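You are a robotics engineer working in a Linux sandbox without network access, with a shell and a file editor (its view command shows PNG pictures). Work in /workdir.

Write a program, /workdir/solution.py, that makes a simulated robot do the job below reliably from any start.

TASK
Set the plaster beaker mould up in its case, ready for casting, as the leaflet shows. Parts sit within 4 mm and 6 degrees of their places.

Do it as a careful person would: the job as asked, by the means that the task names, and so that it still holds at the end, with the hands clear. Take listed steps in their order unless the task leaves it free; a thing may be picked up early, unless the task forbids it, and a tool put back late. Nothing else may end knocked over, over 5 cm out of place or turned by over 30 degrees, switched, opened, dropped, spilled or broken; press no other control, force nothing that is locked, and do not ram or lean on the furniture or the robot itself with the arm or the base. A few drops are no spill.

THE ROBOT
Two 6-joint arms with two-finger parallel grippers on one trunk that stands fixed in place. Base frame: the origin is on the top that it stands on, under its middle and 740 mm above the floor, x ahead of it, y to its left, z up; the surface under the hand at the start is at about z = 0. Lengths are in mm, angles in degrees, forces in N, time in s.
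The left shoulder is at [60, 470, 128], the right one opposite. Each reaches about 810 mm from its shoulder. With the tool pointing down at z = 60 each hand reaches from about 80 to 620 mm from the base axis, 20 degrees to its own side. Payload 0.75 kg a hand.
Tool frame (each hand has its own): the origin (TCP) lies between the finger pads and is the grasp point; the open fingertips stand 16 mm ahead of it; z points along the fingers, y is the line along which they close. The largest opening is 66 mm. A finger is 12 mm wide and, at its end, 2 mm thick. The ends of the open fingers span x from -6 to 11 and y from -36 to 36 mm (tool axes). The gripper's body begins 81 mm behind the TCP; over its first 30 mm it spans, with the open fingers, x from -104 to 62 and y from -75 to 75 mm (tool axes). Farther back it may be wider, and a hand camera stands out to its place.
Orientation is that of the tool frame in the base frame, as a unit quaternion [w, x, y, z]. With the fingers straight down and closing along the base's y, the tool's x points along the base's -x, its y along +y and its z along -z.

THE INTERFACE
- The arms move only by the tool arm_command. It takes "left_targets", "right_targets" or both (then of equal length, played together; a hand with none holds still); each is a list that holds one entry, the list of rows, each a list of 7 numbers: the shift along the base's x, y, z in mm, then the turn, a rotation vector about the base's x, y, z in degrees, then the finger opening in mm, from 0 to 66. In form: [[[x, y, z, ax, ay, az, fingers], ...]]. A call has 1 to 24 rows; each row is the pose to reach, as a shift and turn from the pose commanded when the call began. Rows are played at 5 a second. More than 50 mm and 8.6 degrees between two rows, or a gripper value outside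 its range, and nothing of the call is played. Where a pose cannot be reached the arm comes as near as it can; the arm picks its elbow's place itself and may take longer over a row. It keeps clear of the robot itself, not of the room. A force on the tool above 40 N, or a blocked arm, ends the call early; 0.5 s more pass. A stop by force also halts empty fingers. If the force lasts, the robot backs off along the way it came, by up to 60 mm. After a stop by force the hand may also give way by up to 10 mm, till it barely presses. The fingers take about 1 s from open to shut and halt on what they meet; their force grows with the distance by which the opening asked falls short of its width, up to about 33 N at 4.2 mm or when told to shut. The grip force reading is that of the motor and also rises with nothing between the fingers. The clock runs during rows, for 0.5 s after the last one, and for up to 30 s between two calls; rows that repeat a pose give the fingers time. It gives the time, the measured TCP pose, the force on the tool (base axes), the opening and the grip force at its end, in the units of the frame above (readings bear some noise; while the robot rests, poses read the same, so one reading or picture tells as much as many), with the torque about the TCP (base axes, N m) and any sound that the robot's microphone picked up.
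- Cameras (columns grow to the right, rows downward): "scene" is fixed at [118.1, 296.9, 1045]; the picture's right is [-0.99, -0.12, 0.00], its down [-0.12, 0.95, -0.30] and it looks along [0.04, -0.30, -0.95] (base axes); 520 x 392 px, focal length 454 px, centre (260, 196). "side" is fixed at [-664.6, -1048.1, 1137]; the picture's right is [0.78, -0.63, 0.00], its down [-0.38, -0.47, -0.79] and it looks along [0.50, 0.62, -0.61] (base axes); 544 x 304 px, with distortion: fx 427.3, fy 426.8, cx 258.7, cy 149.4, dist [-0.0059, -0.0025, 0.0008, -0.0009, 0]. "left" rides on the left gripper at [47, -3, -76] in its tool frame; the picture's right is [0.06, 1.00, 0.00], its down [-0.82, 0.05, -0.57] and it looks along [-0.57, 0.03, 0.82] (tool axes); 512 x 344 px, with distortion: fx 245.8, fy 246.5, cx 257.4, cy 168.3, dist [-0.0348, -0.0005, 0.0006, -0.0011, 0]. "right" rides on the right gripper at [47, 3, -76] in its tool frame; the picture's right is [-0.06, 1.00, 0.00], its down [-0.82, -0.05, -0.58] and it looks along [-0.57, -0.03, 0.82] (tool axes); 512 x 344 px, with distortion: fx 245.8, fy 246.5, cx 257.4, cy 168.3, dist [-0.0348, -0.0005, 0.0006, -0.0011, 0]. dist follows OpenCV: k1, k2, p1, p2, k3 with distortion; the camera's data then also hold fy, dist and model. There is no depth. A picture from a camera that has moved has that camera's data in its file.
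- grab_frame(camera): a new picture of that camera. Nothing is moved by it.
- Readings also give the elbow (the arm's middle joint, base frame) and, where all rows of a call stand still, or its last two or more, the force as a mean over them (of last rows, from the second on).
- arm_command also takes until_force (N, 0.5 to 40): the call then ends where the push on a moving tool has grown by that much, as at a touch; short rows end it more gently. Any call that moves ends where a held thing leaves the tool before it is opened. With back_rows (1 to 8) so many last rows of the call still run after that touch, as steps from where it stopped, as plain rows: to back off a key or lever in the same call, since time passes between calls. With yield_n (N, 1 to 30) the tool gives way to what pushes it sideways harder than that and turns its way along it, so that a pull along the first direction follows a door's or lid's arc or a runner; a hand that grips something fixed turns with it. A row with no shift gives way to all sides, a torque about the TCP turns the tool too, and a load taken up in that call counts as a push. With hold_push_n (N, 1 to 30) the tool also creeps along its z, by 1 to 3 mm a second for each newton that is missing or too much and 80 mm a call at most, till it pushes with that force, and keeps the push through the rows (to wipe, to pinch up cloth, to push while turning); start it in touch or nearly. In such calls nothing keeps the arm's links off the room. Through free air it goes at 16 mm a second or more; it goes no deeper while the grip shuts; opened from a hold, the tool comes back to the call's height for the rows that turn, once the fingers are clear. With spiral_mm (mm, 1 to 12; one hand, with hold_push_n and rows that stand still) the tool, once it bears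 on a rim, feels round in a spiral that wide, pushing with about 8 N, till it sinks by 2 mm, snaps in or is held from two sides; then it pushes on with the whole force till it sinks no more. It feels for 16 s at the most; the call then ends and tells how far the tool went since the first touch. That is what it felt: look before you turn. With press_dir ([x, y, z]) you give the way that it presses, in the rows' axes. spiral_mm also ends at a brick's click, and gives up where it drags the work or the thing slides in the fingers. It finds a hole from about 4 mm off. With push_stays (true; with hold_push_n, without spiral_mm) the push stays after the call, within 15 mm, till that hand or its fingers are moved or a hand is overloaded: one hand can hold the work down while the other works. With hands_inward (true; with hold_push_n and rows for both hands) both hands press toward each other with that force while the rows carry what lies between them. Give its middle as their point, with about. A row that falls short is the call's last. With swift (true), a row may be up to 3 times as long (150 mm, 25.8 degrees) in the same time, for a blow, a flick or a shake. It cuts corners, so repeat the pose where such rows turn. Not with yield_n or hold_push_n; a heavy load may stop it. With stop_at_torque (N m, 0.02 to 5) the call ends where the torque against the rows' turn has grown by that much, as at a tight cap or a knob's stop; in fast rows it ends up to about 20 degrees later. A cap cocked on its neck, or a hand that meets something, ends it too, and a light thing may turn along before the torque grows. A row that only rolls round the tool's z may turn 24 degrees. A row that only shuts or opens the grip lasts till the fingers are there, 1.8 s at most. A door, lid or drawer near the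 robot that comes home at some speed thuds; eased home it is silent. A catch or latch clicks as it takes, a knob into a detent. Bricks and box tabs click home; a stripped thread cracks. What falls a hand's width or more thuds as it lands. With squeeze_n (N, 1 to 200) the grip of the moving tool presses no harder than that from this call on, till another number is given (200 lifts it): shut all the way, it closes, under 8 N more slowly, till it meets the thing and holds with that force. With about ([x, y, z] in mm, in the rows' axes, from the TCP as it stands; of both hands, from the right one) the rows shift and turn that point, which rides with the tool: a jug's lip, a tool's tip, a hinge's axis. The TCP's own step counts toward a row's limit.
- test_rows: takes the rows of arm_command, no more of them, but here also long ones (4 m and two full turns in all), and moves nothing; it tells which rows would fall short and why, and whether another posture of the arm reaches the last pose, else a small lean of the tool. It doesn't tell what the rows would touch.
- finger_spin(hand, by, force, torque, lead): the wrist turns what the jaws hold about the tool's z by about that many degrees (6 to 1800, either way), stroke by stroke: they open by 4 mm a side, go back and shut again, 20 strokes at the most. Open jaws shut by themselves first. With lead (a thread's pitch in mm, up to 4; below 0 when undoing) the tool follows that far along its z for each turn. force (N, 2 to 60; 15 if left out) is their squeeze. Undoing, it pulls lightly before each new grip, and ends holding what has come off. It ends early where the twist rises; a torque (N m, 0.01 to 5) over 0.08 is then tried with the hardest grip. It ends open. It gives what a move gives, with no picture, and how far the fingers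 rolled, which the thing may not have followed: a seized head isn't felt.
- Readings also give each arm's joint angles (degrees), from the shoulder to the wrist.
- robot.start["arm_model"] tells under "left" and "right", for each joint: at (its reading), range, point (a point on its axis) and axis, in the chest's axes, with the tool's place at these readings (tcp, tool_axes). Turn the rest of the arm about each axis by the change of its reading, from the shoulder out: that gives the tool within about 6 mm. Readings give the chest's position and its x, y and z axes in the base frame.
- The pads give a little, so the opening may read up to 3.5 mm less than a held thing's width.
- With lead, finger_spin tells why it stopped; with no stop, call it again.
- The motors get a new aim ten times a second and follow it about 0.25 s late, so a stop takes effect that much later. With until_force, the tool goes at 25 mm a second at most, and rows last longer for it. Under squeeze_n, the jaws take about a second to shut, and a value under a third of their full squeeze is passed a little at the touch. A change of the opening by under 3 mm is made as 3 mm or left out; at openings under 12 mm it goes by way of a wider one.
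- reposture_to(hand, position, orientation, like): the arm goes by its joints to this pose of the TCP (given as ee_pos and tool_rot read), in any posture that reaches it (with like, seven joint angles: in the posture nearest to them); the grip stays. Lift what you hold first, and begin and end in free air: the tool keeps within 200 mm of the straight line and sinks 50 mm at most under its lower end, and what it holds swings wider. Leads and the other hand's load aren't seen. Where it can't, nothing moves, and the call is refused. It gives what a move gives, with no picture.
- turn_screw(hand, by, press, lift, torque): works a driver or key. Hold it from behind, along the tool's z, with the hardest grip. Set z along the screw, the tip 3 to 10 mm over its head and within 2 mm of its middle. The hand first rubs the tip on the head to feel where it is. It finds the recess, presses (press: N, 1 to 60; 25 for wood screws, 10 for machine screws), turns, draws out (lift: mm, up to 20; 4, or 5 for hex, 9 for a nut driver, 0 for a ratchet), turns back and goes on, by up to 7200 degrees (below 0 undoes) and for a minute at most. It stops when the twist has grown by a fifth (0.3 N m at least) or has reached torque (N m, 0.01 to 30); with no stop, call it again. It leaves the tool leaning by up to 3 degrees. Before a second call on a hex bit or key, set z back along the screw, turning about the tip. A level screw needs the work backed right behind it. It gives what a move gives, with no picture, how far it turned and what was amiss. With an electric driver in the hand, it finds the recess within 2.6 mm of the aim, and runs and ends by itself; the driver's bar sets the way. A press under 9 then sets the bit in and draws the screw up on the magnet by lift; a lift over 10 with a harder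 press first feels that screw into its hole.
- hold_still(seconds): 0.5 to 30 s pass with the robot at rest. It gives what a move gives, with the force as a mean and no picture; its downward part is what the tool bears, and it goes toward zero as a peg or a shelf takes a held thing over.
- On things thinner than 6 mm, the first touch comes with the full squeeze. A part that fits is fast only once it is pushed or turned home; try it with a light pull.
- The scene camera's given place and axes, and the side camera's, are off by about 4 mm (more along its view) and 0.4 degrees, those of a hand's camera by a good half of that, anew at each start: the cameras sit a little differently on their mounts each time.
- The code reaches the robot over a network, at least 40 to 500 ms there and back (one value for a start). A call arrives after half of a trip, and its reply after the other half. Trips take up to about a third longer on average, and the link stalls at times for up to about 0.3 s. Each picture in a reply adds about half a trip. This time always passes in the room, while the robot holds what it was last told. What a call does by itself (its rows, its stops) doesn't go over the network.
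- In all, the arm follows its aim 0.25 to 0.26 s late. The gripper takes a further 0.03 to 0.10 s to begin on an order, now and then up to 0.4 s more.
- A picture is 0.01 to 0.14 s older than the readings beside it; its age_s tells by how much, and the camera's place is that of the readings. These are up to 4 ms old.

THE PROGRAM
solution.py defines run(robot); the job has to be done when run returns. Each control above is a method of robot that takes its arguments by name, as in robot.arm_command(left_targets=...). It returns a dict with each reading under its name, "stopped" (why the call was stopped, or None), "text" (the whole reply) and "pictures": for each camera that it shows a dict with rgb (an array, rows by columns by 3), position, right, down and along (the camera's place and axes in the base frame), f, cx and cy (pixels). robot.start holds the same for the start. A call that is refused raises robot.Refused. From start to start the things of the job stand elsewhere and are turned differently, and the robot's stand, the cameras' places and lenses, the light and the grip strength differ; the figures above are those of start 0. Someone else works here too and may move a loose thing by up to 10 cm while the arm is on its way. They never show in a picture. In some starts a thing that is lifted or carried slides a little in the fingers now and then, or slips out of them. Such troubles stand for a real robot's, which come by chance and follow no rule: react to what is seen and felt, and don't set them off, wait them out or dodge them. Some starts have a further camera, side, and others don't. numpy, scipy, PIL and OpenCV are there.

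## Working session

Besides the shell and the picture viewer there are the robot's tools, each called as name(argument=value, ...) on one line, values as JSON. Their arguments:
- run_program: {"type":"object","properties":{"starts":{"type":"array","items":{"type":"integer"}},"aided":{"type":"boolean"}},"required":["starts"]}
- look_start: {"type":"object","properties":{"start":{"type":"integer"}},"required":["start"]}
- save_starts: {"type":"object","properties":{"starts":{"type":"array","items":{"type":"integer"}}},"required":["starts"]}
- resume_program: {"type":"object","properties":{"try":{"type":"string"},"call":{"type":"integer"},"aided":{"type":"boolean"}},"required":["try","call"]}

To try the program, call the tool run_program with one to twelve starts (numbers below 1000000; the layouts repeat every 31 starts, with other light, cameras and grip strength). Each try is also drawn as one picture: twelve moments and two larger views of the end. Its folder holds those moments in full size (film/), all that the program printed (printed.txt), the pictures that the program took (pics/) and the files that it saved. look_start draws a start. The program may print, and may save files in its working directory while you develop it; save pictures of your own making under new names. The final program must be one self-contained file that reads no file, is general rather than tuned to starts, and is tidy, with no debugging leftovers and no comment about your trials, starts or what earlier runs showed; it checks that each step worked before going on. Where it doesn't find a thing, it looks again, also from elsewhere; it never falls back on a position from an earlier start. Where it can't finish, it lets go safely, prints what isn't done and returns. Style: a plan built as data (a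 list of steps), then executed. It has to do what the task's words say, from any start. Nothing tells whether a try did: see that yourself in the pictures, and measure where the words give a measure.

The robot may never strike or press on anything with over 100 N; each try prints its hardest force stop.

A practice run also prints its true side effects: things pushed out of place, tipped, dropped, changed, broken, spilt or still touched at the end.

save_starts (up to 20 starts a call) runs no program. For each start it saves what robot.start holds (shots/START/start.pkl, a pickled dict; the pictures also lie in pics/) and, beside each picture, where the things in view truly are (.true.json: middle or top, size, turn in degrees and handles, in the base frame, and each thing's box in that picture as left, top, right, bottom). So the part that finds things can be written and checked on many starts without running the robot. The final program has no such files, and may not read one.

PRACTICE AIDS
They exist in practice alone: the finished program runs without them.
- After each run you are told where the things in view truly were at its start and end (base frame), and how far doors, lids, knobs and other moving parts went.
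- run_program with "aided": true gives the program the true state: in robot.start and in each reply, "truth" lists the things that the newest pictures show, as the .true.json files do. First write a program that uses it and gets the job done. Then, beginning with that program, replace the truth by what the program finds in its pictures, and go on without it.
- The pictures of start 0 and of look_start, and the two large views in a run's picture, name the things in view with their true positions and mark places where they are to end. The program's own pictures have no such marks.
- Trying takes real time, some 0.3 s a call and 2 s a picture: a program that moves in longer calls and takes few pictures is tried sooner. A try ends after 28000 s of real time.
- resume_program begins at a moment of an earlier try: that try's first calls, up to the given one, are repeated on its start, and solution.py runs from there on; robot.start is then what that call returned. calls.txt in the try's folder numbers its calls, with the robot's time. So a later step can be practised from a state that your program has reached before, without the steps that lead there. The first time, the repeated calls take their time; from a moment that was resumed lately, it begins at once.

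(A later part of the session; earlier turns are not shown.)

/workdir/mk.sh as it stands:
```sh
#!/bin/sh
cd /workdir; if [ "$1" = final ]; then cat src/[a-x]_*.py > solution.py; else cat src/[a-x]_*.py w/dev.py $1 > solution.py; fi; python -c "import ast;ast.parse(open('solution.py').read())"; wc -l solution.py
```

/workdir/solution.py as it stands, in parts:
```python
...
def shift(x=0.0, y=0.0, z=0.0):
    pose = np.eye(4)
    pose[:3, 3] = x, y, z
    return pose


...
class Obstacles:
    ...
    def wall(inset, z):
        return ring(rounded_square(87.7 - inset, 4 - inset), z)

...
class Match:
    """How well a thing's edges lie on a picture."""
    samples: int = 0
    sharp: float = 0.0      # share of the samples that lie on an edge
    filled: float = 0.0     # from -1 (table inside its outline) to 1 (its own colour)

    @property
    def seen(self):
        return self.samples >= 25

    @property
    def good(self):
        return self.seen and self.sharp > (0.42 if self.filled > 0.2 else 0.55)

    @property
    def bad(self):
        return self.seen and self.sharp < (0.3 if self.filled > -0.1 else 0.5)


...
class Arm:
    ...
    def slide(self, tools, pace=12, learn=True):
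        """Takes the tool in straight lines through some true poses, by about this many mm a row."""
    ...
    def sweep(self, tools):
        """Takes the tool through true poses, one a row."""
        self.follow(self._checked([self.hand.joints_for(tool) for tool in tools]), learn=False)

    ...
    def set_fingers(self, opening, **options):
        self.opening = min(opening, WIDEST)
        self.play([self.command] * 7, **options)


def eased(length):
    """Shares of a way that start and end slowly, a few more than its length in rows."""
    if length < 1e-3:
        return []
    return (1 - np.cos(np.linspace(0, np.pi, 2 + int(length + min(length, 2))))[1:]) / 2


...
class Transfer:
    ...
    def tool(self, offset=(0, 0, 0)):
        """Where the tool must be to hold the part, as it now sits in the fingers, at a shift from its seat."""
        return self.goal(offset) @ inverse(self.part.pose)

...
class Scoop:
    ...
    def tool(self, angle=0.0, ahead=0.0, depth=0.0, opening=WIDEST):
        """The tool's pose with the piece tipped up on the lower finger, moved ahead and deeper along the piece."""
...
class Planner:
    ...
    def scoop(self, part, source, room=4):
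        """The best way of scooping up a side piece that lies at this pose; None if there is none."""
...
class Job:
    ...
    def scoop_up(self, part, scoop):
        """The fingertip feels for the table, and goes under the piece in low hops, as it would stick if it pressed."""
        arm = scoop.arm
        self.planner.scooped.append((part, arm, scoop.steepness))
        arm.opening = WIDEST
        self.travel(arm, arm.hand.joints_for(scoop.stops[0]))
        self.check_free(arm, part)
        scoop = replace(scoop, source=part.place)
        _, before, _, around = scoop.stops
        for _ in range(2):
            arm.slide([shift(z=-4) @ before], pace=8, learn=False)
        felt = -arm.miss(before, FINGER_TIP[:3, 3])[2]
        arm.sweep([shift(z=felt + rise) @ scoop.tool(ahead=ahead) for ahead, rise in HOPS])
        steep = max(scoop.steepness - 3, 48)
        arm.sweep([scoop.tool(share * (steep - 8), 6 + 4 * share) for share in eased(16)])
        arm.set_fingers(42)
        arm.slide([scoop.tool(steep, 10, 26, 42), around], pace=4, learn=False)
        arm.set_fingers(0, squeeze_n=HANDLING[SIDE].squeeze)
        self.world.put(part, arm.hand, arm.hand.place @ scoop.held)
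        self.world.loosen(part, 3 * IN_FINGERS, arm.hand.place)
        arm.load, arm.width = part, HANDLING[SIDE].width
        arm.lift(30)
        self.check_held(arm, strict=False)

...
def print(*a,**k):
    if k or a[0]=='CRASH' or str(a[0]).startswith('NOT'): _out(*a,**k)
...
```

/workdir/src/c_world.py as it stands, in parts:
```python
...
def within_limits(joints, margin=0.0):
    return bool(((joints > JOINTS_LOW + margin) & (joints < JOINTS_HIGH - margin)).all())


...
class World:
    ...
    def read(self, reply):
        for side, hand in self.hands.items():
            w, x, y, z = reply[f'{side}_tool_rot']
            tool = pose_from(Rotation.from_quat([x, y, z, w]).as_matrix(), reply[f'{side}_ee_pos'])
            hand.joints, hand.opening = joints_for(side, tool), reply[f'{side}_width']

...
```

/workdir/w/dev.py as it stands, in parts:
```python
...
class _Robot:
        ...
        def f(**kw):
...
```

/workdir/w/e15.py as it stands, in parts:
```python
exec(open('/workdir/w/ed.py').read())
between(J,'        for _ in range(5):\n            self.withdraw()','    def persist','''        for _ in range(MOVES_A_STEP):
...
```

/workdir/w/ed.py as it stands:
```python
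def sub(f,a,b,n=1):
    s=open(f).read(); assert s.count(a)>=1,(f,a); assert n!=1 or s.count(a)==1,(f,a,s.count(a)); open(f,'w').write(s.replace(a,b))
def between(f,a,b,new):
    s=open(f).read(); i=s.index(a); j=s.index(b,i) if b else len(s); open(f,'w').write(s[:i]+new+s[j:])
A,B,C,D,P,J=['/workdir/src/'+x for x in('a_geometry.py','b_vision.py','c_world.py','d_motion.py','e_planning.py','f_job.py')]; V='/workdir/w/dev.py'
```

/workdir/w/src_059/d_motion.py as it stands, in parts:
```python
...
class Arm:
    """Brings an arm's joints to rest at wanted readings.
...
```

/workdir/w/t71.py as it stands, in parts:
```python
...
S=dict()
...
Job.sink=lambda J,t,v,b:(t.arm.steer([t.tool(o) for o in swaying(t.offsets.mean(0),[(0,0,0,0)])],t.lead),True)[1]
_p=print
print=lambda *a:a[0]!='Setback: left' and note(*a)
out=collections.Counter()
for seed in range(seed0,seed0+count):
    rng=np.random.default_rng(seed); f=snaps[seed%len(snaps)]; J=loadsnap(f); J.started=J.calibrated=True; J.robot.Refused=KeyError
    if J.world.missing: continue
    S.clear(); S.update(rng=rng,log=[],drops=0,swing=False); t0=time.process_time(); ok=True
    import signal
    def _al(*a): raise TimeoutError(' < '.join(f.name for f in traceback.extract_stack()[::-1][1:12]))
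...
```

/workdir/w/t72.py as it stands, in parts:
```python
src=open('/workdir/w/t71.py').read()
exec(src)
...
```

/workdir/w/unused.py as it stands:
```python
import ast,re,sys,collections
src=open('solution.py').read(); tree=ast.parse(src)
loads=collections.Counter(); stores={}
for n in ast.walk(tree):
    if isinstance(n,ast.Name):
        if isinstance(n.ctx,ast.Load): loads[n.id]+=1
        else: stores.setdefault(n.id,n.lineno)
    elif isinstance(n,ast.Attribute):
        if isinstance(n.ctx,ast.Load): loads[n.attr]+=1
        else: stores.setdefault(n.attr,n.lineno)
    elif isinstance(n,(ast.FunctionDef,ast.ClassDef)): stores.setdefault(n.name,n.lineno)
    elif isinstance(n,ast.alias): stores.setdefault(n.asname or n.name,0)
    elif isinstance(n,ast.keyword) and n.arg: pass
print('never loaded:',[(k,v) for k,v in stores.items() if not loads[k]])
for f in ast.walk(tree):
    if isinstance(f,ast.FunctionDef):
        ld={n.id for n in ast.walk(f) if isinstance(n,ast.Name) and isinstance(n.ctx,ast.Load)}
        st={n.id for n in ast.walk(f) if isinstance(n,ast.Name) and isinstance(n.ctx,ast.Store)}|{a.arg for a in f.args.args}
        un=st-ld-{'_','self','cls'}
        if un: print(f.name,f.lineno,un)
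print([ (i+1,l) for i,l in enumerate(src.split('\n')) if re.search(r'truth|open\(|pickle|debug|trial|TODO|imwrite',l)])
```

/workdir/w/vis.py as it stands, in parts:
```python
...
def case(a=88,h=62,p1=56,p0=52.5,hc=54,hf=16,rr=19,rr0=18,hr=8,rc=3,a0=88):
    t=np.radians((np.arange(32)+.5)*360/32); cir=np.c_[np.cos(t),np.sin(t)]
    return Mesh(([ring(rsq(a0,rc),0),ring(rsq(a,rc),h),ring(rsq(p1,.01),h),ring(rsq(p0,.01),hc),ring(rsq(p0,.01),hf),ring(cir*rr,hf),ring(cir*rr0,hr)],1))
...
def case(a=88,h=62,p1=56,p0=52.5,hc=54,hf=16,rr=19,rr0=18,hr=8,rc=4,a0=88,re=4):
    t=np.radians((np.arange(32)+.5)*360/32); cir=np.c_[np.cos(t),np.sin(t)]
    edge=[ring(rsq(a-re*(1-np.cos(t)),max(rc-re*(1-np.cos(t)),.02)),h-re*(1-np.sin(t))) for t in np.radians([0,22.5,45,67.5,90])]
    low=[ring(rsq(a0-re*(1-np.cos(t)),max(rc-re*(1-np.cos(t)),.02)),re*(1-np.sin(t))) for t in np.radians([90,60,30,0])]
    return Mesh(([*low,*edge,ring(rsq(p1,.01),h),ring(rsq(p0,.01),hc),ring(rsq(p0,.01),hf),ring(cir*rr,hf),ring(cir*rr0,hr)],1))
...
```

```bash
cd /workdir; cat > w/t75.py <<'E'
src=open('/workdir/w/t71.py').read().replace("_p=print\n","""_p=print
_ck=Arm._checked
def ck(a,path):
    if not all(within_limits(j,0.5) for j in path) and not S.get('shown'):
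        S['shown']=1; _p([(f.name,f.line) for f in traceback.extract_stack()[-4:-2]]); _p(a.hand.joints); _p(np.array(path)[::max(1,len(path)//6)],path[-1])
    return _ck(a,path)
Arm._checked=ck
""")
exec(src)
E
python w/t75.py 224 1 v | cut -c1-250 | head -40
```

```text
pick left foot piece [540.1 328.3  13. ] case
pick left side piece [152.3 103.   45.4] case
DROP side piece [145.3  92.5  16.8] 90 -131
pick left side piece [200.2 344.9  45.4] case
DROP side piece [255.4 342.4  14.1] 93 86
pick left side piece [554.8 177.7  45.4] case
pick left side piece [464.8  50.5  45.4] case
DROP side piece [464.4 156.2  16.8] 90 -177
scoop left
DROP side piece [462.4 136.3  16.8] 90 -118
scoop left
pick right side piece [ 80.  -90.   45.4] case
scoop left
pick right side piece [110.    0.   45.4] case
shove False [424.5 148.6  16.8]
scoop left
[('<lambda>', ''), ('scoop_up', 'arm.sweep([scoop.tool(share * (steep - 8), 6 + 4 * share) for share in eased(16)])')]
[-58.3  19.5 121.2  92.5  37.8 146.5]
[[-58.3  19.  121.1  91.7  37.8 147.6]
 [-58.2  18.2 120.8  90.3  37.7 149.4]
 [-57.8  16.8 120.   87.7  37.6 153. ]
 [-57.1  15.4 118.7  84.4  37.4 157.7]
 [-56.2  14.5 116.9  81.5  37.2 162.2]
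 [-55.4  14.2 115.5  79.4  36.9 165.3]
 [-55.1  14.2 114.9  78.7  36.9 166.5]] [-55.1  14.2 114.9  78.7  36.9 166.5]
Setback: the left arm cannot reach that far
scoop left
Setback: the left arm cannot reach that far
scoop left
Setback: the left arm cannot reach that far
scoop left
Setback: the left arm cannot reach that far
scoop left
Setback: the left arm cannot reach that far
scoop left
Setback: the left arm cannot reach that far
scoop left
Setback: the left arm cannot reach that far
scoop left
Setback: the left arm cannot reach that far
```

```bash
cd /workdir; python - <<'E'
exec(open('/workdir/w/ed.py').read())
sub(P,'''    @property
    def stops(self):
        """Over the table before the piece, on the table, under the piece, and round its wall."""
        return [shift(z=50) @ self.tool(ahead=-18), self.tool(ahead=-18), self.tool(ahead=6),
                self.tool(self.steepness - 5, 10, 26, 42)]
''','''    @property
    def steepest(self):
        """The angle up to which the piece is tipped."""
        return max(self.steepness - 3, 48)

    @property
    def stops(self):
        """Over the table before the piece, on the table, under the piece, under its raised end, and round its wall."""
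        return [shift(z=50) @ self.tool(ahead=-18), self.tool(ahead=-18), self.tool(ahead=6),
                self.tool(self.steepest - 8, 10), self.tool(self.steepness - 5, 10, 26, 42)]
''')
sub(J,"_, before, _, around = scoop.stops","_, before, *_, around = scoop.stops")
sub(J,"""        steep = max(scoop.steepness - 3, 48)
        arm.sweep([scoop.tool(share * (steep - 8), 6 + 4 * share) for share in eased(16)])
        arm.set_fingers(42)
        arm.slide([scoop.tool(steep, 10, 26, 42), around], pace=4, learn=False)
""","""        arm.sweep([scoop.tool(share * (scoop.steepest - 8), 6 + 4 * share) for share in eased(16)])
        arm.set_fingers(42)
        arm.slide([scoop.tool(scoop.steepest, 10, 26, 42), around], pace=4, learn=False)
""")
E
python w/t71.py 224 1 | cut -c1-200; ./mk.sh final; python w/unused.py | cut -c1-300; awk 'length>120{print FILENAME": "FNR}' src/*.py; cp solution.py w/final_066.py; ALARM=400 nohup python w/t71.py 300 70 > w/o1.txt 2>&1 &
```

```text
Counter({'drops': 4, 'ok': 1})
2302 solution.py
never loaded: [('_', 1337)]
[]
```

run_program(starts=[132,133,134,135,136,137,138,139,140,141,142,143])

```text
start 132: the program ran to its end; ended at 848 s after 366 calls; force stops 0; side effects: none; picture: runs/066_start132/film.png
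truly, at the start (base frame, mm): foot piece middle [369.0, 263.0, 13.0], turned 166.0 degrees; side piece middle [211.0, 361.0, 46.0], turned 135.0 degrees; side piece middle [40.0, 141.0, 46.0], turned -19.0 degrees; side piece middle [415.0, 369.0, 46.0], turned -159.0 degrees; side piece middle [442.0, 127.0, 46.0], turned 64.0 degrees; collar half middle [193.0, -139.0, 12.0], turned -69.0 degrees; collar half middle [190.0, -311.0, 12.0], turned -45.0 degrees; mould band middle [372.0, -225.0, 16.0], turned -89.0 degrees; filling cup middle [449.0, -48.0, 25.0], turned 35.0 degrees; mould case middle [295.0, 52.0, 31.0], turned -85.0 degrees; leaflet middle [621.0, 111.0, 133.0], turned -85.0 degrees
truly, at the end (base frame, mm): foot piece middle [295.0, 52.0, 33.0], turned 82.0 degrees; side piece middle [293.0, 87.0, 74.0], turned -175.0 degrees; side piece middle [297.0, 17.0, 74.0], turned 5.0 degrees; side piece middle [259.0, 49.0, 74.0], turned -85.0 degrees; side piece middle [331.0, 54.0, 74.0], turned 95.0 degrees; collar half middle [270.0, 50.0, 125.0], turned -85.0 degrees; collar half middle [319.0, 54.0, 125.0], turned 95.0 degrees; mould band middle [295.0, 52.0, 110.0], turned -86.0 degrees; filling cup middle [294.0, 53.0, 148.0], turned 37.0 degrees
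Done: the foot piece into the recess
Done: the near side piece into the case
Done: the right side piece into the case
Done: the far side piece into the case
Done: the left side piece into the case
Done: the near collar half onto the keys
Done: the far collar half onto the keys
Done: the band onto the shoulders
Done: the filling cup into the collar

start 133: the program ran to its end; ended at 948 s after 363 calls; force stops 0; side effects: none; picture: runs/066_start133/film.png
truly, at the start (base frame, mm): foot piece middle [79.0, 319.0, 13.0], turned -48.0 degrees; side piece middle [419.0, 213.0, 46.0], turned 70.0 degrees; side piece middle [292.0, 239.0, 46.0], turned 13.0 degrees; side piece middle [114.0, 171.0, 46.0], turned 174.0 degrees; side piece middle [246.0, 144.0, 46.0], turned 168.0 degrees; collar half middle [249.0, -180.0, 12.0], turned 158.0 degrees; collar half middle [43.0, -298.0, 12.0], turned -32.0 degrees; mould band middle [275.0, -389.0, 16.0], turned -21.0 degrees; filling cup middle [350.0, -22.0, 25.0], turned -37.0 degrees; leaflet middle [505.0, -77.0, 133.0], turned -100.0 degrees; mould case middle [182.0, -14.0, 31.0], turned -102.0 degrees
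truly, at the end (base frame, mm): foot piece middle [182.0, -15.0, 33.0], turned -151.0 degrees; side piece middle [175.0, -49.0, 74.0], turned -12.0 degrees; side piece middle [147.0, -7.0, 74.0], turned -102.0 degrees; side piece middle [217.0, -23.0, 74.0], turned 78.0 degrees; side piece middle [190.0, 19.0, 74.0], turned 168.0 degrees; collar half middle [159.0, -10.0, 125.0], turned -102.0 degrees; collar half middle [206.0, -20.0, 125.0], turned 78.0 degrees; mould band middle [182.0, -14.0, 110.0], turned -102.0 degrees; filling cup middle [182.0, -14.0, 148.0], turned -111.0 degrees
Done: the foot piece into the recess
Done: the near side piece into the case
Done: the right side piece into the case
Done: the far side piece into the case
Done: the left side piece into the case
Done: the near collar half onto the keys
Done: the far collar half onto the keys
Done: the band onto the shoulders
Done: the filling cup into the collar

start 134: the program ran to its end; ended at 1284 s after 465 calls; force stops 0; side effects: none; picture: runs/066_start134/film.png
truly, at the start (base frame, mm): foot piece middle [450.0, -175.0, 13.0], turned -156.0 degrees; side piece middle [302.0, 151.0, 46.0], turned 11.0 degrees; side piece middle [118.0, 81.0, 46.0], turned -26.0 degrees; side piece middle [401.0, 324.0, 46.0], turned 53.0 degrees; side piece middle [490.0, 210.0, 46.0], turned 12.0 degrees; collar half middle [132.0, -94.0, 12.0], turned 59.0 degrees; collar half middle [122.0, -240.0, 12.0], turned 90.0 degrees; mould band middle [390.0, -349.0, 16.0], turned 149.0 degrees; filling cup middle [501.0, 4.0, 25.0], turned -121.0 degrees; mould case middle [339.0, -20.0, 31.0], turned -90.0 degrees; leaflet middle [672.0, -27.0, 133.0], turned -90.0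 degrees
truly, at the end (base frame, mm): foot piece middle [338.0, -20.0, 33.0], turned 114.0 degrees; side piece middle [338.0, -56.0, 74.0], turned 0.0 degrees; side piece middle [303.0, -20.0, 74.0], turned -90.0 degrees; side piece middle [374.0, -21.0, 74.0], turned 90.0 degrees; side piece middle [338.0, 14.0, 74.0], turned 180.0 degrees; collar half middle [314.0, -21.0, 125.0], turned -91.0 degrees; collar half middle [363.0, -21.0, 125.0], turned 90.0 degrees; mould band middle [338.0, -20.0, 110.0], turned 90.0 degrees; filling cup middle [338.0, -22.0, 148.0], turned -122.0 degrees
Setback: stopped in row 7 (left hand): the held thing left the tool; the commanded pose is now the measured one
Setback: the band is not where it was
Done: the foot piece into the recess
Done: the near side piece into the case
Done: the right side piece into the case
Done: the far side piece into the case
Done: the left side piece into the case
Done: the near collar half onto the keys
Done: the far collar half onto the keys
Done: the band onto the shoulders
Done: the filling cup into the collar

start 135: the program ran to its end; ended at 957 s after 385 calls; force stops 0; side effects: none; picture: runs/066_start135/film.png
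truly, at the start (base frame, mm): foot piece middle [177.0, 115.0, 13.0], turned 33.0 degrees; side piece middle [264.0, 451.0, 46.0], turned 124.0 degrees; side piece middle [355.0, 412.0, 46.0], turned -93.0 degrees; side piece middle [85.0, 293.0, 46.0], turned -132.0 degrees; side piece middle [310.0, 246.0, 46.0], turned 16.0 degrees; collar half middle [118.0, -147.0, 12.0], turned -92.0 degrees; collar half middle [148.0, -255.0, 12.0], turned -178.0 degrees; mould band middle [369.0, -111.0, 16.0], turned -41.0 degrees; filling cup middle [465.0, 281.0, 25.0], turned 35.0 degrees; mould case middle [323.0, 105.0, 31.0], turned -85.0 degrees
truly, at the end (base frame, mm): foot piece middle [323.0, 104.0, 33.0], turned -52.0 degrees; side piece middle [287.0, 101.0, 74.0], turned -85.0 degrees; side piece middle [325.0, 69.0, 74.0], turned 5.0 degrees; side piece middle [319.0, 139.0, 74.0], turned -175.0 degrees; side piece middle [358.0, 107.0, 74.0], turned 95.0 degrees; collar half middle [299.0, 103.0, 125.0], turned -84.0 degrees; collar half middle [347.0, 107.0, 125.0], turned 95.0 degrees; mould band middle [323.0, 104.0, 110.0], turned -85.0 degrees; filling cup middle [324.0, 105.0, 148.0], turned -50.0 degrees
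Done: the foot piece into the recess
Done: the near side piece into the case
Done: the right side piece into the case
Done: the far side piece into the case
Done: the left side piece into the case
Done: the near collar half onto the keys
Done: the far collar half onto the keys
Done: the band onto the shoulders
Done: the filling cup into the collar

start 136: the program ran to its end; ended at 1418 s after 517 calls; force stops 0; side effects: none; picture: runs/066_start136/film.png
truly, at the start (base frame, mm): foot piece middle [194.0, 183.0, 13.0], turned -30.0 degrees; side piece middle [370.0, 185.0, 46.0], turned -176.0 degrees; side piece middle [375.0, 87.0, 46.0], turned 90.0 degrees; side piece middle [500.0, 8.0, 46.0], turned 85.0 degrees; side piece middle [524.0, 200.0, 46.0], turned -125.0 degrees; collar half middle [151.0, -178.0, 12.0], turned 140.0 degrees; collar half middle [27.0, -208.0, 12.0], turned 154.0 degrees; mould band middle [382.0, -334.0, 16.0], turned -70.0 degrees; filling cup middle [488.0, -162.0, 25.0], turned 155.0 degrees; mould case middle [333.0, -66.0, 31.0], turned -96.0 degrees; leaflet middle [673.0, -59.0, 133.0], turned -96.0 degrees
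truly, at the end (base frame, mm): foot piece middle [333.0, -66.0, 33.0], turned 85.0 degrees; side piece middle [369.0, -70.0, 74.0], turned 84.0 degrees; side piece middle [328.0, -101.0, 74.0], turned -6.0 degrees; side piece middle [338.0, -31.0, 74.0], turned 174.0 degrees; side piece middle [297.0, -62.0, 74.0], turned -96.0 degrees; collar half middle [310.0, -63.0, 125.0], turned -96.0 degrees; collar half middle [357.0, -68.0, 125.0], turned 83.0 degrees; mould band middle [334.0, -65.0, 110.0], turned -96.0 degrees; filling cup middle [334.0, -66.0, 148.0], turned 88.0 degrees
Setback: the collar half is not where it was
Done: the foot piece into the recess
Done: the near side piece into the case
Done: the right side piece into the case
Done: the far side piece into the case
Done: the left side piece into the case
Done: the near collar half onto the keys
Done: the far collar half onto the keys
Done: the band onto the shoulders
Done: the filling cup into the collar

start 137: the program ran to its end; ended at 960 s after 391 calls; force stops 0; side effects: none; picture: runs/066_start137/film.png
truly, at the start (base frame, mm): foot piece middle [479.0, -27.0, 13.0], turned -52.0 degrees; side piece middle [228.0, 157.0, 46.0], turned 75.0 degrees; side piece middle [133.0, -61.0, 46.0], turned -132.0 degrees; side piece middle [465.0, -143.0, 46.0], turned 139.0 degrees; side piece middle [504.0, 80.0, 46.0], turned -85.0 degrees; collar half middle [44.0, -203.0, 12.0], turned -46.0 degrees; collar half middle [224.0, -478.0, 12.0], turned 166.0 degrees; mould band middle [326.0, -353.0, 16.0], turned 169.0 degrees; filling cup middle [465.0, -388.0, 25.0], turned -171.0 degrees; mould case middle [304.0, -136.0, 31.0], turned -93.0 degrees; leaflet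 middle [632.0, -190.0, 133.0], turned -93.0 degrees
truly, at the end (base frame, mm): foot piece middle [305.0, -135.0, 33.0], turned -143.0 degrees; side piece middle [340.0, -137.0, 74.0], turned 88.0 degrees; side piece middle [268.0, -134.0, 74.0], turned -92.0 degrees; side piece middle [302.0, -171.0, 74.0], turned -2.0 degrees; side piece middle [306.0, -100.0, 74.0], turned 178.0 degrees; collar half middle [280.0, -134.0, 125.0], turned -93.0 degrees; collar half middle [328.0, -136.0, 125.0], turned 88.0 degrees; mould band middle [305.0, -135.0, 110.0], turned -92.0 degrees; filling cup middle [305.0, -135.0, 148.0], turned 95.0 degrees
Done: the foot piece into the recess
Done: the near side piece into the case
Done: the right side piece into the case
Done: the far side piece into the case
Done: the left side piece into the case
Done: the near collar half onto the keys
Done: the far collar half onto the keys
Done: the band onto the shoulders
Done: the filling cup into the collar

start 138: the program ran to its end; ended at 880 s after 381 calls; force stops 0; side effects: none; picture: runs/066_start138/film.png
truly, at the start (base frame, mm): foot piece middle [325.0, 188.0, 13.0], turned -31.0 degrees; side piece middle [205.0, 151.0, 46.0], turned 104.0 degrees; side piece middle [273.0, 371.0, 46.0], turned 93.0 degrees; side piece middle [443.0, 285.0, 46.0], turned -180.0 degrees; side piece middle [452.0, -12.0, 46.0], turned -126.0 degrees; collar half middle [210.0, -169.0, 12.0], turned -94.0 degrees; collar half middle [20.0, -286.0, 12.0], turned 24.0 degrees; mould band middle [328.0, -236.0, 16.0], turned 68.0 degrees; filling cup middle [468.0, 149.0, 25.0], turned -144.0 degrees; mould case middle [275.0, -16.0, 31.0], turned -92.0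 degrees; leaflet middle [616.0, -65.0, 133.0], turned -91.0 degrees
truly, at the end (base frame, mm): foot piece middle [274.0, -17.0, 33.0], turned -123.0 degrees; side piece middle [276.0, 18.0, 74.0], turned 178.0 degrees; side piece middle [310.0, -18.0, 74.0], turned 88.0 degrees; side piece middle [239.0, -16.0, 74.0], turned -92.0 degrees; side piece middle [273.0, -52.0, 74.0], turned -2.0 degrees; collar half middle [250.0, -16.0, 125.0], turned -91.0 degrees; collar half middle [298.0, -18.0, 125.0], turned 88.0 degrees; mould band middle [274.0, -16.0, 110.0], turned 88.0 degrees; filling cup middle [273.0, -17.0, 148.0], turned 128.0 degrees
Done: the foot piece into the recess
Done: the near side piece into the case
Done: the right side piece into the case
Done: the far side piece into the case
Done: the left side piece into the case
Done: the near collar half onto the keys
Done: the far collar half onto the keys
Done: the band onto the shoulders
Done: the filling cup into the collar

start 139: the program ran to its end; ended at 1066 s after 412 calls; force stops 0; side effects: none; picture: runs/066_start139/film.png
truly, at the start (base frame, mm): foot piece middle [129.0, 124.0, 13.0], turned -42.0 degrees; side piece middle [281.0, 178.0, 46.0], turned 36.0 degrees; side piece middle [380.0, 329.0, 46.0], turned -158.0 degrees; side piece middle [359.0, 84.0, 46.0], turned -7.0 degrees; side piece middle [481.0, 228.0, 46.0], turned 75.0 degrees; collar half middle [222.0, -208.0, 12.0], turned -101.0 degrees; collar half middle [298.0, -392.0, 12.0], turned -160.0 degrees; mould band middle [453.0, -402.0, 16.0], turned 64.0 degrees; filling cup middle [473.0, -117.0, 25.0], turned -12.0 degrees; mould case middle [316.0, -42.0, 31.0], turned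 -93.0 degrees; leaflet middle [648.0, -45.0, 133.0], turned -97.0 degrees
truly, at the end (base frame, mm): foot piece middle [316.0, -42.0, 33.0], turned -16.0 degrees; side piece middle [314.0, -77.0, 74.0], turned -4.0 degrees; side piece middle [351.0, -44.0, 74.0], turned 87.0 degrees; side piece middle [319.0, -7.0, 74.0], turned 177.0 degrees; side piece middle [280.0, -40.0, 74.0], turned -93.0 degrees; collar half middle [340.0, -43.0, 125.0], turned 87.0 degrees; collar half middle [292.0, -40.0, 125.0], turned -93.0 degrees; mould band middle [316.0, -41.0, 110.0], turned 87.0 degrees; filling cup middle [315.0, -41.0, 148.0], turned -104.0 degrees
Done: the foot piece into the recess
Done: the near side piece into the case
Done: the right side piece into the case
Done: the far side piece into the case
Done: the left side piece into the case
Done: the near collar half onto the keys
Done: the far collar half onto the keys
Done: the band onto the shoulders
Done: the filling cup into the collar

start 140: the program ran to its end; ended at 968 s after 398 calls; force stops 0; side effects: none; picture: runs/066_start140/film.png
truly, at the start (base frame, mm): foot piece middle [392.0, 193.0, 13.0], turned 135.0 degrees; side piece middle [141.0, 80.0, 46.0], turned -18.0 degrees; side piece middle [249.0, 336.0, 46.0], turned -104.0 degrees; side piece middle [402.0, -225.0, 46.0], turned -86.0 degrees; side piece middle [291.0, 243.0, 46.0], turned 80.0 degrees; collar half middle [125.0, -212.0, 12.0], turned -19.0 degrees; collar half middle [99.0, -308.0, 12.0], turned 25.0 degrees; mould band middle [265.0, -378.0, 16.0], turned 70.0 degrees; filling cup middle [424.0, 66.0, 25.0], turned 26.0 degrees; mould case middle [257.0, -86.0, 31.0],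 turned -98.0 degrees; leaflet middle [577.0, -141.0, 133.0], turned -99.0 degrees
truly, at the end (base frame, mm): foot piece middle [257.0, -86.0, 33.0], turned -170.0 degrees; side piece middle [251.0, -121.0, 74.0], turned -8.0 degrees; side piece middle [262.0, -51.0, 74.0], turned 171.0 degrees; side piece middle [221.0, -81.0, 74.0], turned -98.0 degrees; side piece middle [292.0, -91.0, 74.0], turned 82.0 degrees; collar half middle [233.0, -82.0, 125.0], turned -98.0 degrees; collar half middle [280.0, -90.0, 125.0], turned 81.0 degrees; mould band middle [257.0, -85.0, 110.0], turned 82.0 degrees; filling cup middle [256.0, -87.0, 148.0], turned 77.0 degrees
Setback: the foot piece is not where it was
Done: the foot piece into the recess
Done: the near side piece into the case
Done: the right side piece into the case
Done: the far side piece into the case
Done: the left side piece into the case
Done: the near collar half onto the keys
Done: the far collar half onto the keys
Done: the band onto the shoulders
Done: the filling cup into the collar

start 141: the program ran to its end; ended at 884 s after 385 calls; force stops 0; side effects: none; picture: runs/066_start141/film.png
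truly, at the start (base frame, mm): foot piece middle [139.0, 277.0, 13.0], turned -87.0 degrees; side piece middle [399.0, 343.0, 46.0], turned 173.0 degrees; side piece middle [266.0, 185.0, 46.0], turned -17.0 degrees; side piece middle [131.0, 176.0, 46.0], turned -89.0 degrees; side piece middle [373.0, 212.0, 46.0], turned 94.0 degrees; collar half middle [340.0, -166.0, 12.0], turned -83.0 degrees; collar half middle [235.0, -273.0, 12.0], turned -73.0 degrees; mould band middle [505.0, -271.0, 16.0], turned -30.0 degrees; filling cup middle [466.0, 12.0, 25.0], turned -99.0 degrees; mould case middle [291.0, 35.0, 31.0], turned -85.0 degrees; leaflet middle [626.0, 68.0, 133.0], turned -86.0 degrees
truly, at the end (base frame, mm): foot piece middle [291.0, 35.0, 33.0], turned -174.0 degrees; side piece middle [289.0, 69.0, 74.0], turned -176.0 degrees; side piece middle [294.0, 0.0, 74.0], turned 5.0 degrees; side piece middle [255.0, 32.0, 74.0], turned -85.0 degrees; side piece middle [326.0, 37.0, 74.0], turned 94.0 degrees; collar half middle [314.0, 36.0, 125.0], turned 95.0 degrees; collar half middle [267.0, 32.0, 125.0], turned -85.0 degrees; mould band middle [291.0, 34.0, 110.0], turned -85.0 degrees; filling cup middle [290.0, 34.0, 148.0], turned 178.0 degrees
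Done: the foot piece into the recess
Done: the near side piece into the case
Done: the right side piece into the case
Done: the far side piece into the case
Done: the left side piece into the case
Done: the near collar half onto the keys
Done: the far collar half onto the keys
Done: the band onto the shoulders
Done: the filling cup into the collar

start 142: the program ran to its end; ended at 1128 s after 431 calls; force stops 0; side effects: none; picture: runs/066_start142/film.png
truly, at the start (base frame, mm): foot piece middle [377.0, 206.0, 13.0], turned -134.0 degrees; side piece middle [308.0, 316.0, 46.0], turned -102.0 degrees; side piece middle [438.0, 332.0, 46.0], turned -16.0 degrees; side piece middle [337.0, 118.0, 46.0], turned -173.0 degrees; side piece middle [100.0, 140.0, 46.0], turned 104.0 degrees; collar half middle [386.0, -246.0, 12.0], turned -65.0 degrees; collar half middle [205.0, -336.0, 12.0], turned -25.0 degrees; mould band middle [538.0, -267.0, 16.0], turned 12.0 degrees; filling cup middle [482.0, 100.0, 25.0], turned 74.0 degrees; mould case middle [342.0, -16.0, 31.0], turned -85.0 degrees; leaflet middle [647.0, 53.0, 133.0], turned -86.0 degrees
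truly, at the end (base frame, mm): foot piece middle [341.0, -16.0, 33.0], turned -159.0 degrees; side piece middle [377.0, -13.0, 74.0], turned 95.0 degrees; side piece middle [306.0, -19.0, 74.0], turned -84.0 degrees; side piece middle [338.0, 19.0, 74.0], turned -174.0 degrees; side piece middle [344.0, -51.0, 74.0], turned 6.0 degrees; collar half middle [318.0, -19.0, 125.0], turned -85.0 degrees; collar half middle [365.0, -14.0, 125.0], turned 95.0 degrees; mould band middle [342.0, -16.0, 110.0], turned 96.0 degrees; filling cup middle [341.0, -16.0, 148.0], turned 142.0 degrees
Done: the foot piece into the recess
Done: the near side piece into the case
Done: the right side piece into the case
Done: the far side piece into the case
Done: the left side piece into the case
Done: the near collar half onto the keys
Done: the far collar half onto the keys
Done: the band onto the shoulders
Done: the filling cup into the collar

start 143: the program ran to its end; ended at 869 s after 370 calls; force stops 0; side effects: none; picture: runs/066_start143/film.png
truly, at the start (base frame, mm): foot piece middle [359.0, 264.0, 13.0], turned -132.0 degrees; side piece middle [234.0, 93.0, 46.0], turned 87.0 degrees; side piece middle [222.0, 335.0, 46.0], turned -83.0 degrees; side piece middle [87.0, 111.0, 46.0], turned 44.0 degrees; side piece middle [313.0, 126.0, 46.0], turned 69.0 degrees; collar half middle [327.0, -260.0, 12.0], turned 53.0 degrees; collar half middle [299.0, -385.0, 12.0], turned 132.0 degrees; mould band middle [475.0, -416.0, 16.0], turned -108.0 degrees; filling cup middle [470.0, -139.0, 25.0], turned 127.0 degrees; mould case middle [308.0, -63.0, 31.0], turned -82.0 degrees; leaflet middle [622.0, -42.0, 133.0], turned -81.0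 degrees
truly, at the end (base frame, mm): foot piece middle [308.0, -63.0, 33.0], turned 115.0 degrees; side piece middle [312.0, -98.0, 74.0], turned 8.0 degrees; side piece middle [344.0, -58.0, 74.0], turned 98.0 degrees; side piece middle [273.0, -68.0, 74.0], turned -82.0 degrees; side piece middle [304.0, -27.0, 74.0], turned -172.0 degrees; collar half middle [332.0, -60.0, 125.0], turned 98.0 degrees; collar half middle [285.0, -66.0, 125.0], turned -82.0 degrees; mould band middle [308.0, -62.0, 110.0], turned -82.0 degrees; filling cup middle [309.0, -62.0, 148.0], turned 43.0 degrees
Done: the foot piece into the recess
Done: the near side piece into the case
Done: the right side piece into the case
Done: the far side piece into the case
Done: the left side piece into the case
Done: the near collar half onto the keys
Done: the far collar half onto the keys
Done: the band onto the shoulders
Done: the filling cup into the collar
```

```bash
cd /workdir; cmp solution.py w/final_066.py && cmp solution.py runs/066_start143/solution.py && echo same; cat w/o1.txt | cut -c1-260; pgrep -f t71; python - <<'E'
import numpy as np
# case(x,y,yaw), foot, 4 sides, 2 collars, band, cup (true end poses from the reply)
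R={132:[(295,52,-85),(295,52),(293,87,-175),(297,17,5),(259,49,-85),(331,54,95),(270,50,-85),(319,54,95),(295,52,-86),(294,53)],
133:[(182,-14,-102),(182,-15),(175,-49,-12),(147,-7,-102),(217,-23,78),(190,19,168),(159,-10,-102),(206,-20,78),(182,-14,-102),(182,-14)],
134:[(339,-20,-90),(338,-20),(338,-56,0),(303,-20,-90),(374,-21,90),(338,14,180),(314,-21,-91),(363,-21,90),(338,-20,90),(338,-22)],
135:[(323,105,-85),(323,104),(287,101,-85),(325,69,5),(319,139,-175),(358,107,95),(299,103,-84),(347,107,95),(323,104,-85),(324,105)],
136:[(333,-66,-96),(333,-66),(369,-70,84),(328,-101,-6),(338,-31,174),(297,-62,-96),(310,-63,-96),(357,-68,83),(334,-65,-96),(334,-66)],
137:[(304,-136,-93),(305,-135),(340,-137,88),(268,-134,-92),(302,-171,-2),(306,-100,178),(280,-134,-93),(328,-136,88),(305,-135,-92),(305,-135)],
138:[(275,-16,-92),(274,-17),(276,18,178),(310,-18,88),(239,-16,-92),(273,-52,-2),(250,-16,-91),(298,-18,88),(274,-16,88),(273,-17)],
139:[(316,-42,-93),(316,-42),(314,-77,-4),(351,-44,87),(319,-7,177),(280,-40,-93),(340,-43,87),(292,-40,-93),(316,-41,87),(315,-41)],
140:[(257,-86,-98),(257,-86),(251,-121,-8),(262,-51,171),(221,-81,-98),(292,-91,82),(233,-82,-98),(280,-90,81),(257,-85,82),(256,-87)],
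141:[(291,35,-85),(291,35),(289,69,-176),(294,0,5),(255,32,-85),(326,37,94),(314,36,95),(267,32,-85),(291,34,-85),(290,34)],
142:[(342,-16,-85),(341,-16),(377,-13,95),(306,-19,-84),(338,19,-174),(344,-51,6),(318,-19,-85),(365,-14,95),(342,-16,96),(341,-16)],
143:[(308,-63,-82),(308,-63),(312,-98,8),(344,-58,98),(273,-68,-82),(304,-27,-172),(332,-60,98),(285,-66,-82),(308,-62,-82),(309,-62)]}
for s,(c,*P) in R.items():
    d=[];a=[]
    for p,r in zip(P,[0]+[34.9]*4+[23.75]*2+[0,0]):
        y=0
        if len(p)>2: e=(p[2]-c[2]+45)%90-45; a.append(abs(e)); y=np.radians(p[2]-e)
        d.append(np.hypot(p[0]-c[0]-r*np.sin(y),p[1]-c[1]+r*np.cos(y)))
    print(s,'worst %.1f mm, %d deg'%(max(d),max(a)),end=' | ')
E
echo; grep -n -i "open(\|pickle\|truth\|imwrite\|debug\|TODO\|trial\|start [0-9]" solution.py; sed -n 1,28p solution.py
```

```text
same
323 047_start89/s FAIL 184s DROP foot piece [451.5  15.9  13. ] 180 -115 | Setback: no hand can get at the foot piece | shove False [441.2 -22.6  13. ] | shove False [444.7  17.3  13. ]
347 045_start79/s OK 25s DROP foot piece [106.6 272.7  25.2] 90 -34 | DROP foot piece [417.1   6.4  25.2] 90 -152 | Setback: no hand can get at the foot piece | shove False [466.2 -42.   25.2] | DROP foot piece [ 452.4 -191.2   25.2] 90 -128
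362 057_start120/ FAIL 198s shove False [ 512.8 -121.1   14.1] | shove False [498.2 -83.9  14.1] | shove False [487.6 -15.8  14.1] | Setback: the side piece does not stay in its place | shove True [498.   53.4  14.1] | shove False [500.6  93.3  14.1]
364 057_start122/ OK 40s DROP foot piece [242.7 243.4  13. ] 180 56 | DROP foot piece [195.4  67.6  13. ] 180 144 | Setback: the left arm has no clear way | DROP side piece [164.3  44.6  16.8] 90 132 | shove False [134.9  71.6  16.8]
Counter({'drops': 216, 'ok': 68, 'fail': 2})
132 worst 1.6 mm, 1 deg | 133 worst 1.9 mm, 0 deg | 134 worst 2.2 mm, 1 deg | 135 worst 1.6 mm, 1 deg | 136 worst 1.4 mm, 1 deg | 137 worst 1.4 mm, 1 deg | 138 worst 2.2 mm, 1 deg | 139 worst 1.4 mm, 1 deg | 140 worst 1.4 mm, 1 deg | 141 worst 1.4 mm, 1 deg | 142 worst 1.2 mm, 1 deg | 143 worst 1.7 mm, 0 deg | 
"""Sets the plaster beaker mould up in its case, as its leaflet shows.

The parts are found by fitting their shapes to the cameras' pictures. One Kalman
filter keeps their poses together with the errors of both arms and all cameras,
so that a part can be brought to its place more finely than the arms read.
Lengths are in mm and angles in degrees; a pose is a 4 x 4 matrix, and a twist
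is a shift followed by a rotation vector.
"""
import itertools
from dataclasses import astuple, dataclass, replace
from functools import cached_property
from operator import itemgetter

import cv2
import numpy as np
from scipy.spatial import ConvexHull
from scipy.spatial.transform import Rotation

RADIAN = np.pi / 180
first = itemgetter(0)


class Setback(Exception):
    """Something is not as expected; the step is to be taken up afresh."""


# ---------------------------------------------------------------- poses
```

View /workdir/runs/066_start134/film.png

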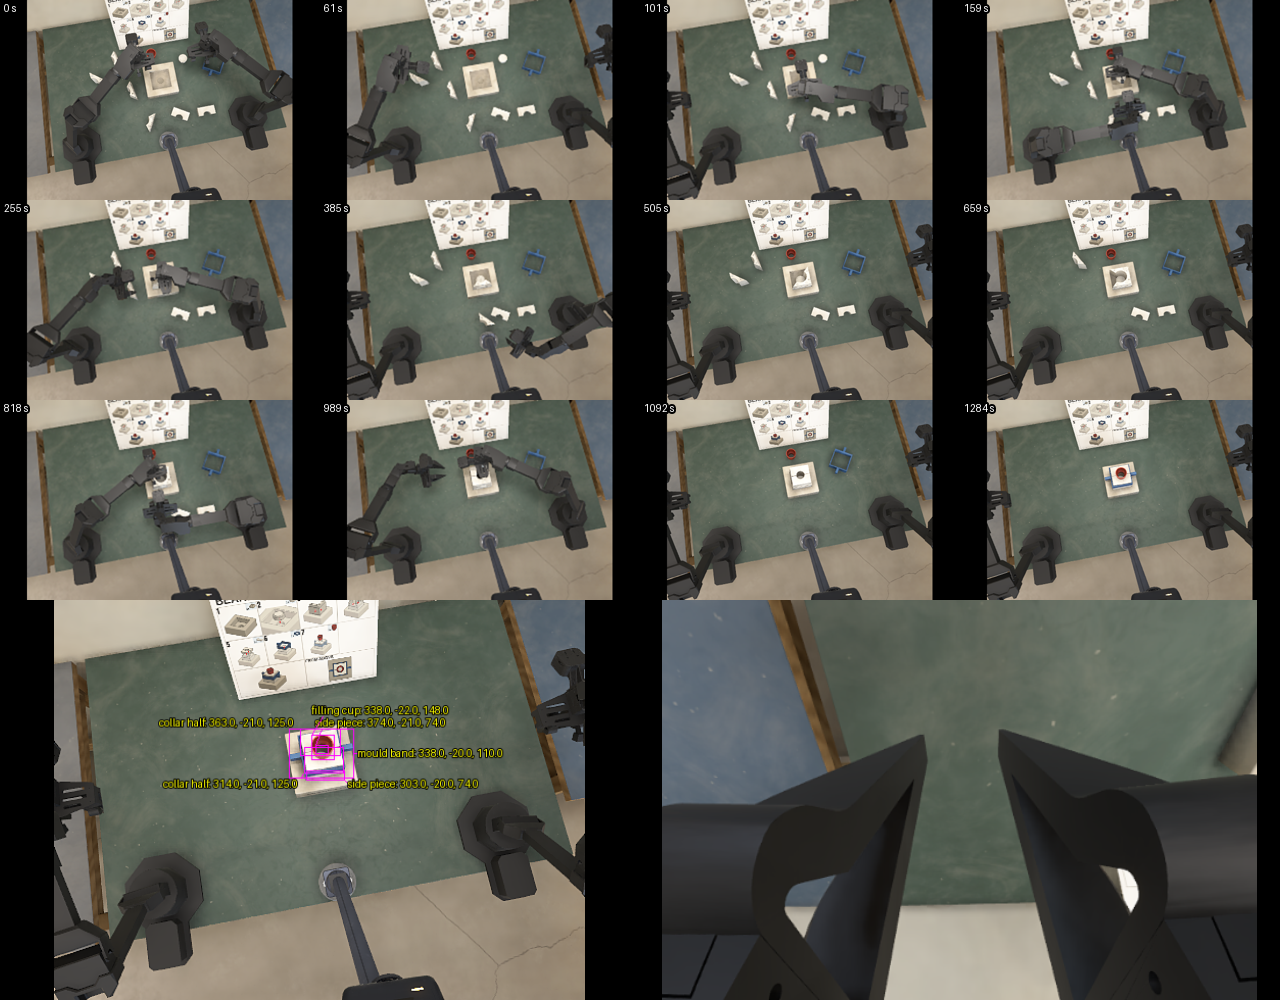

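View /workdir/runs/066_start136/film.png

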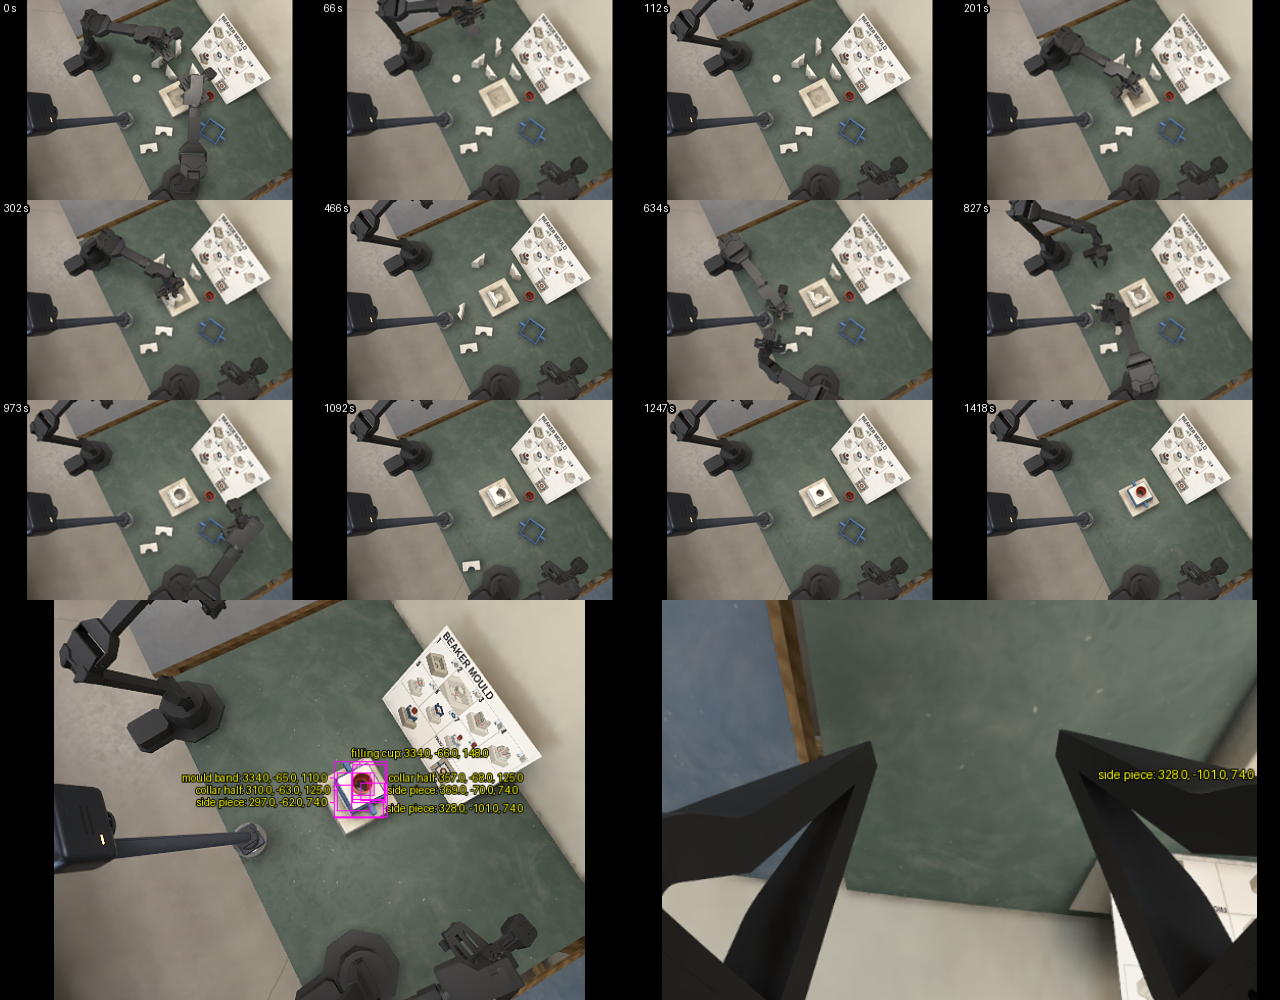

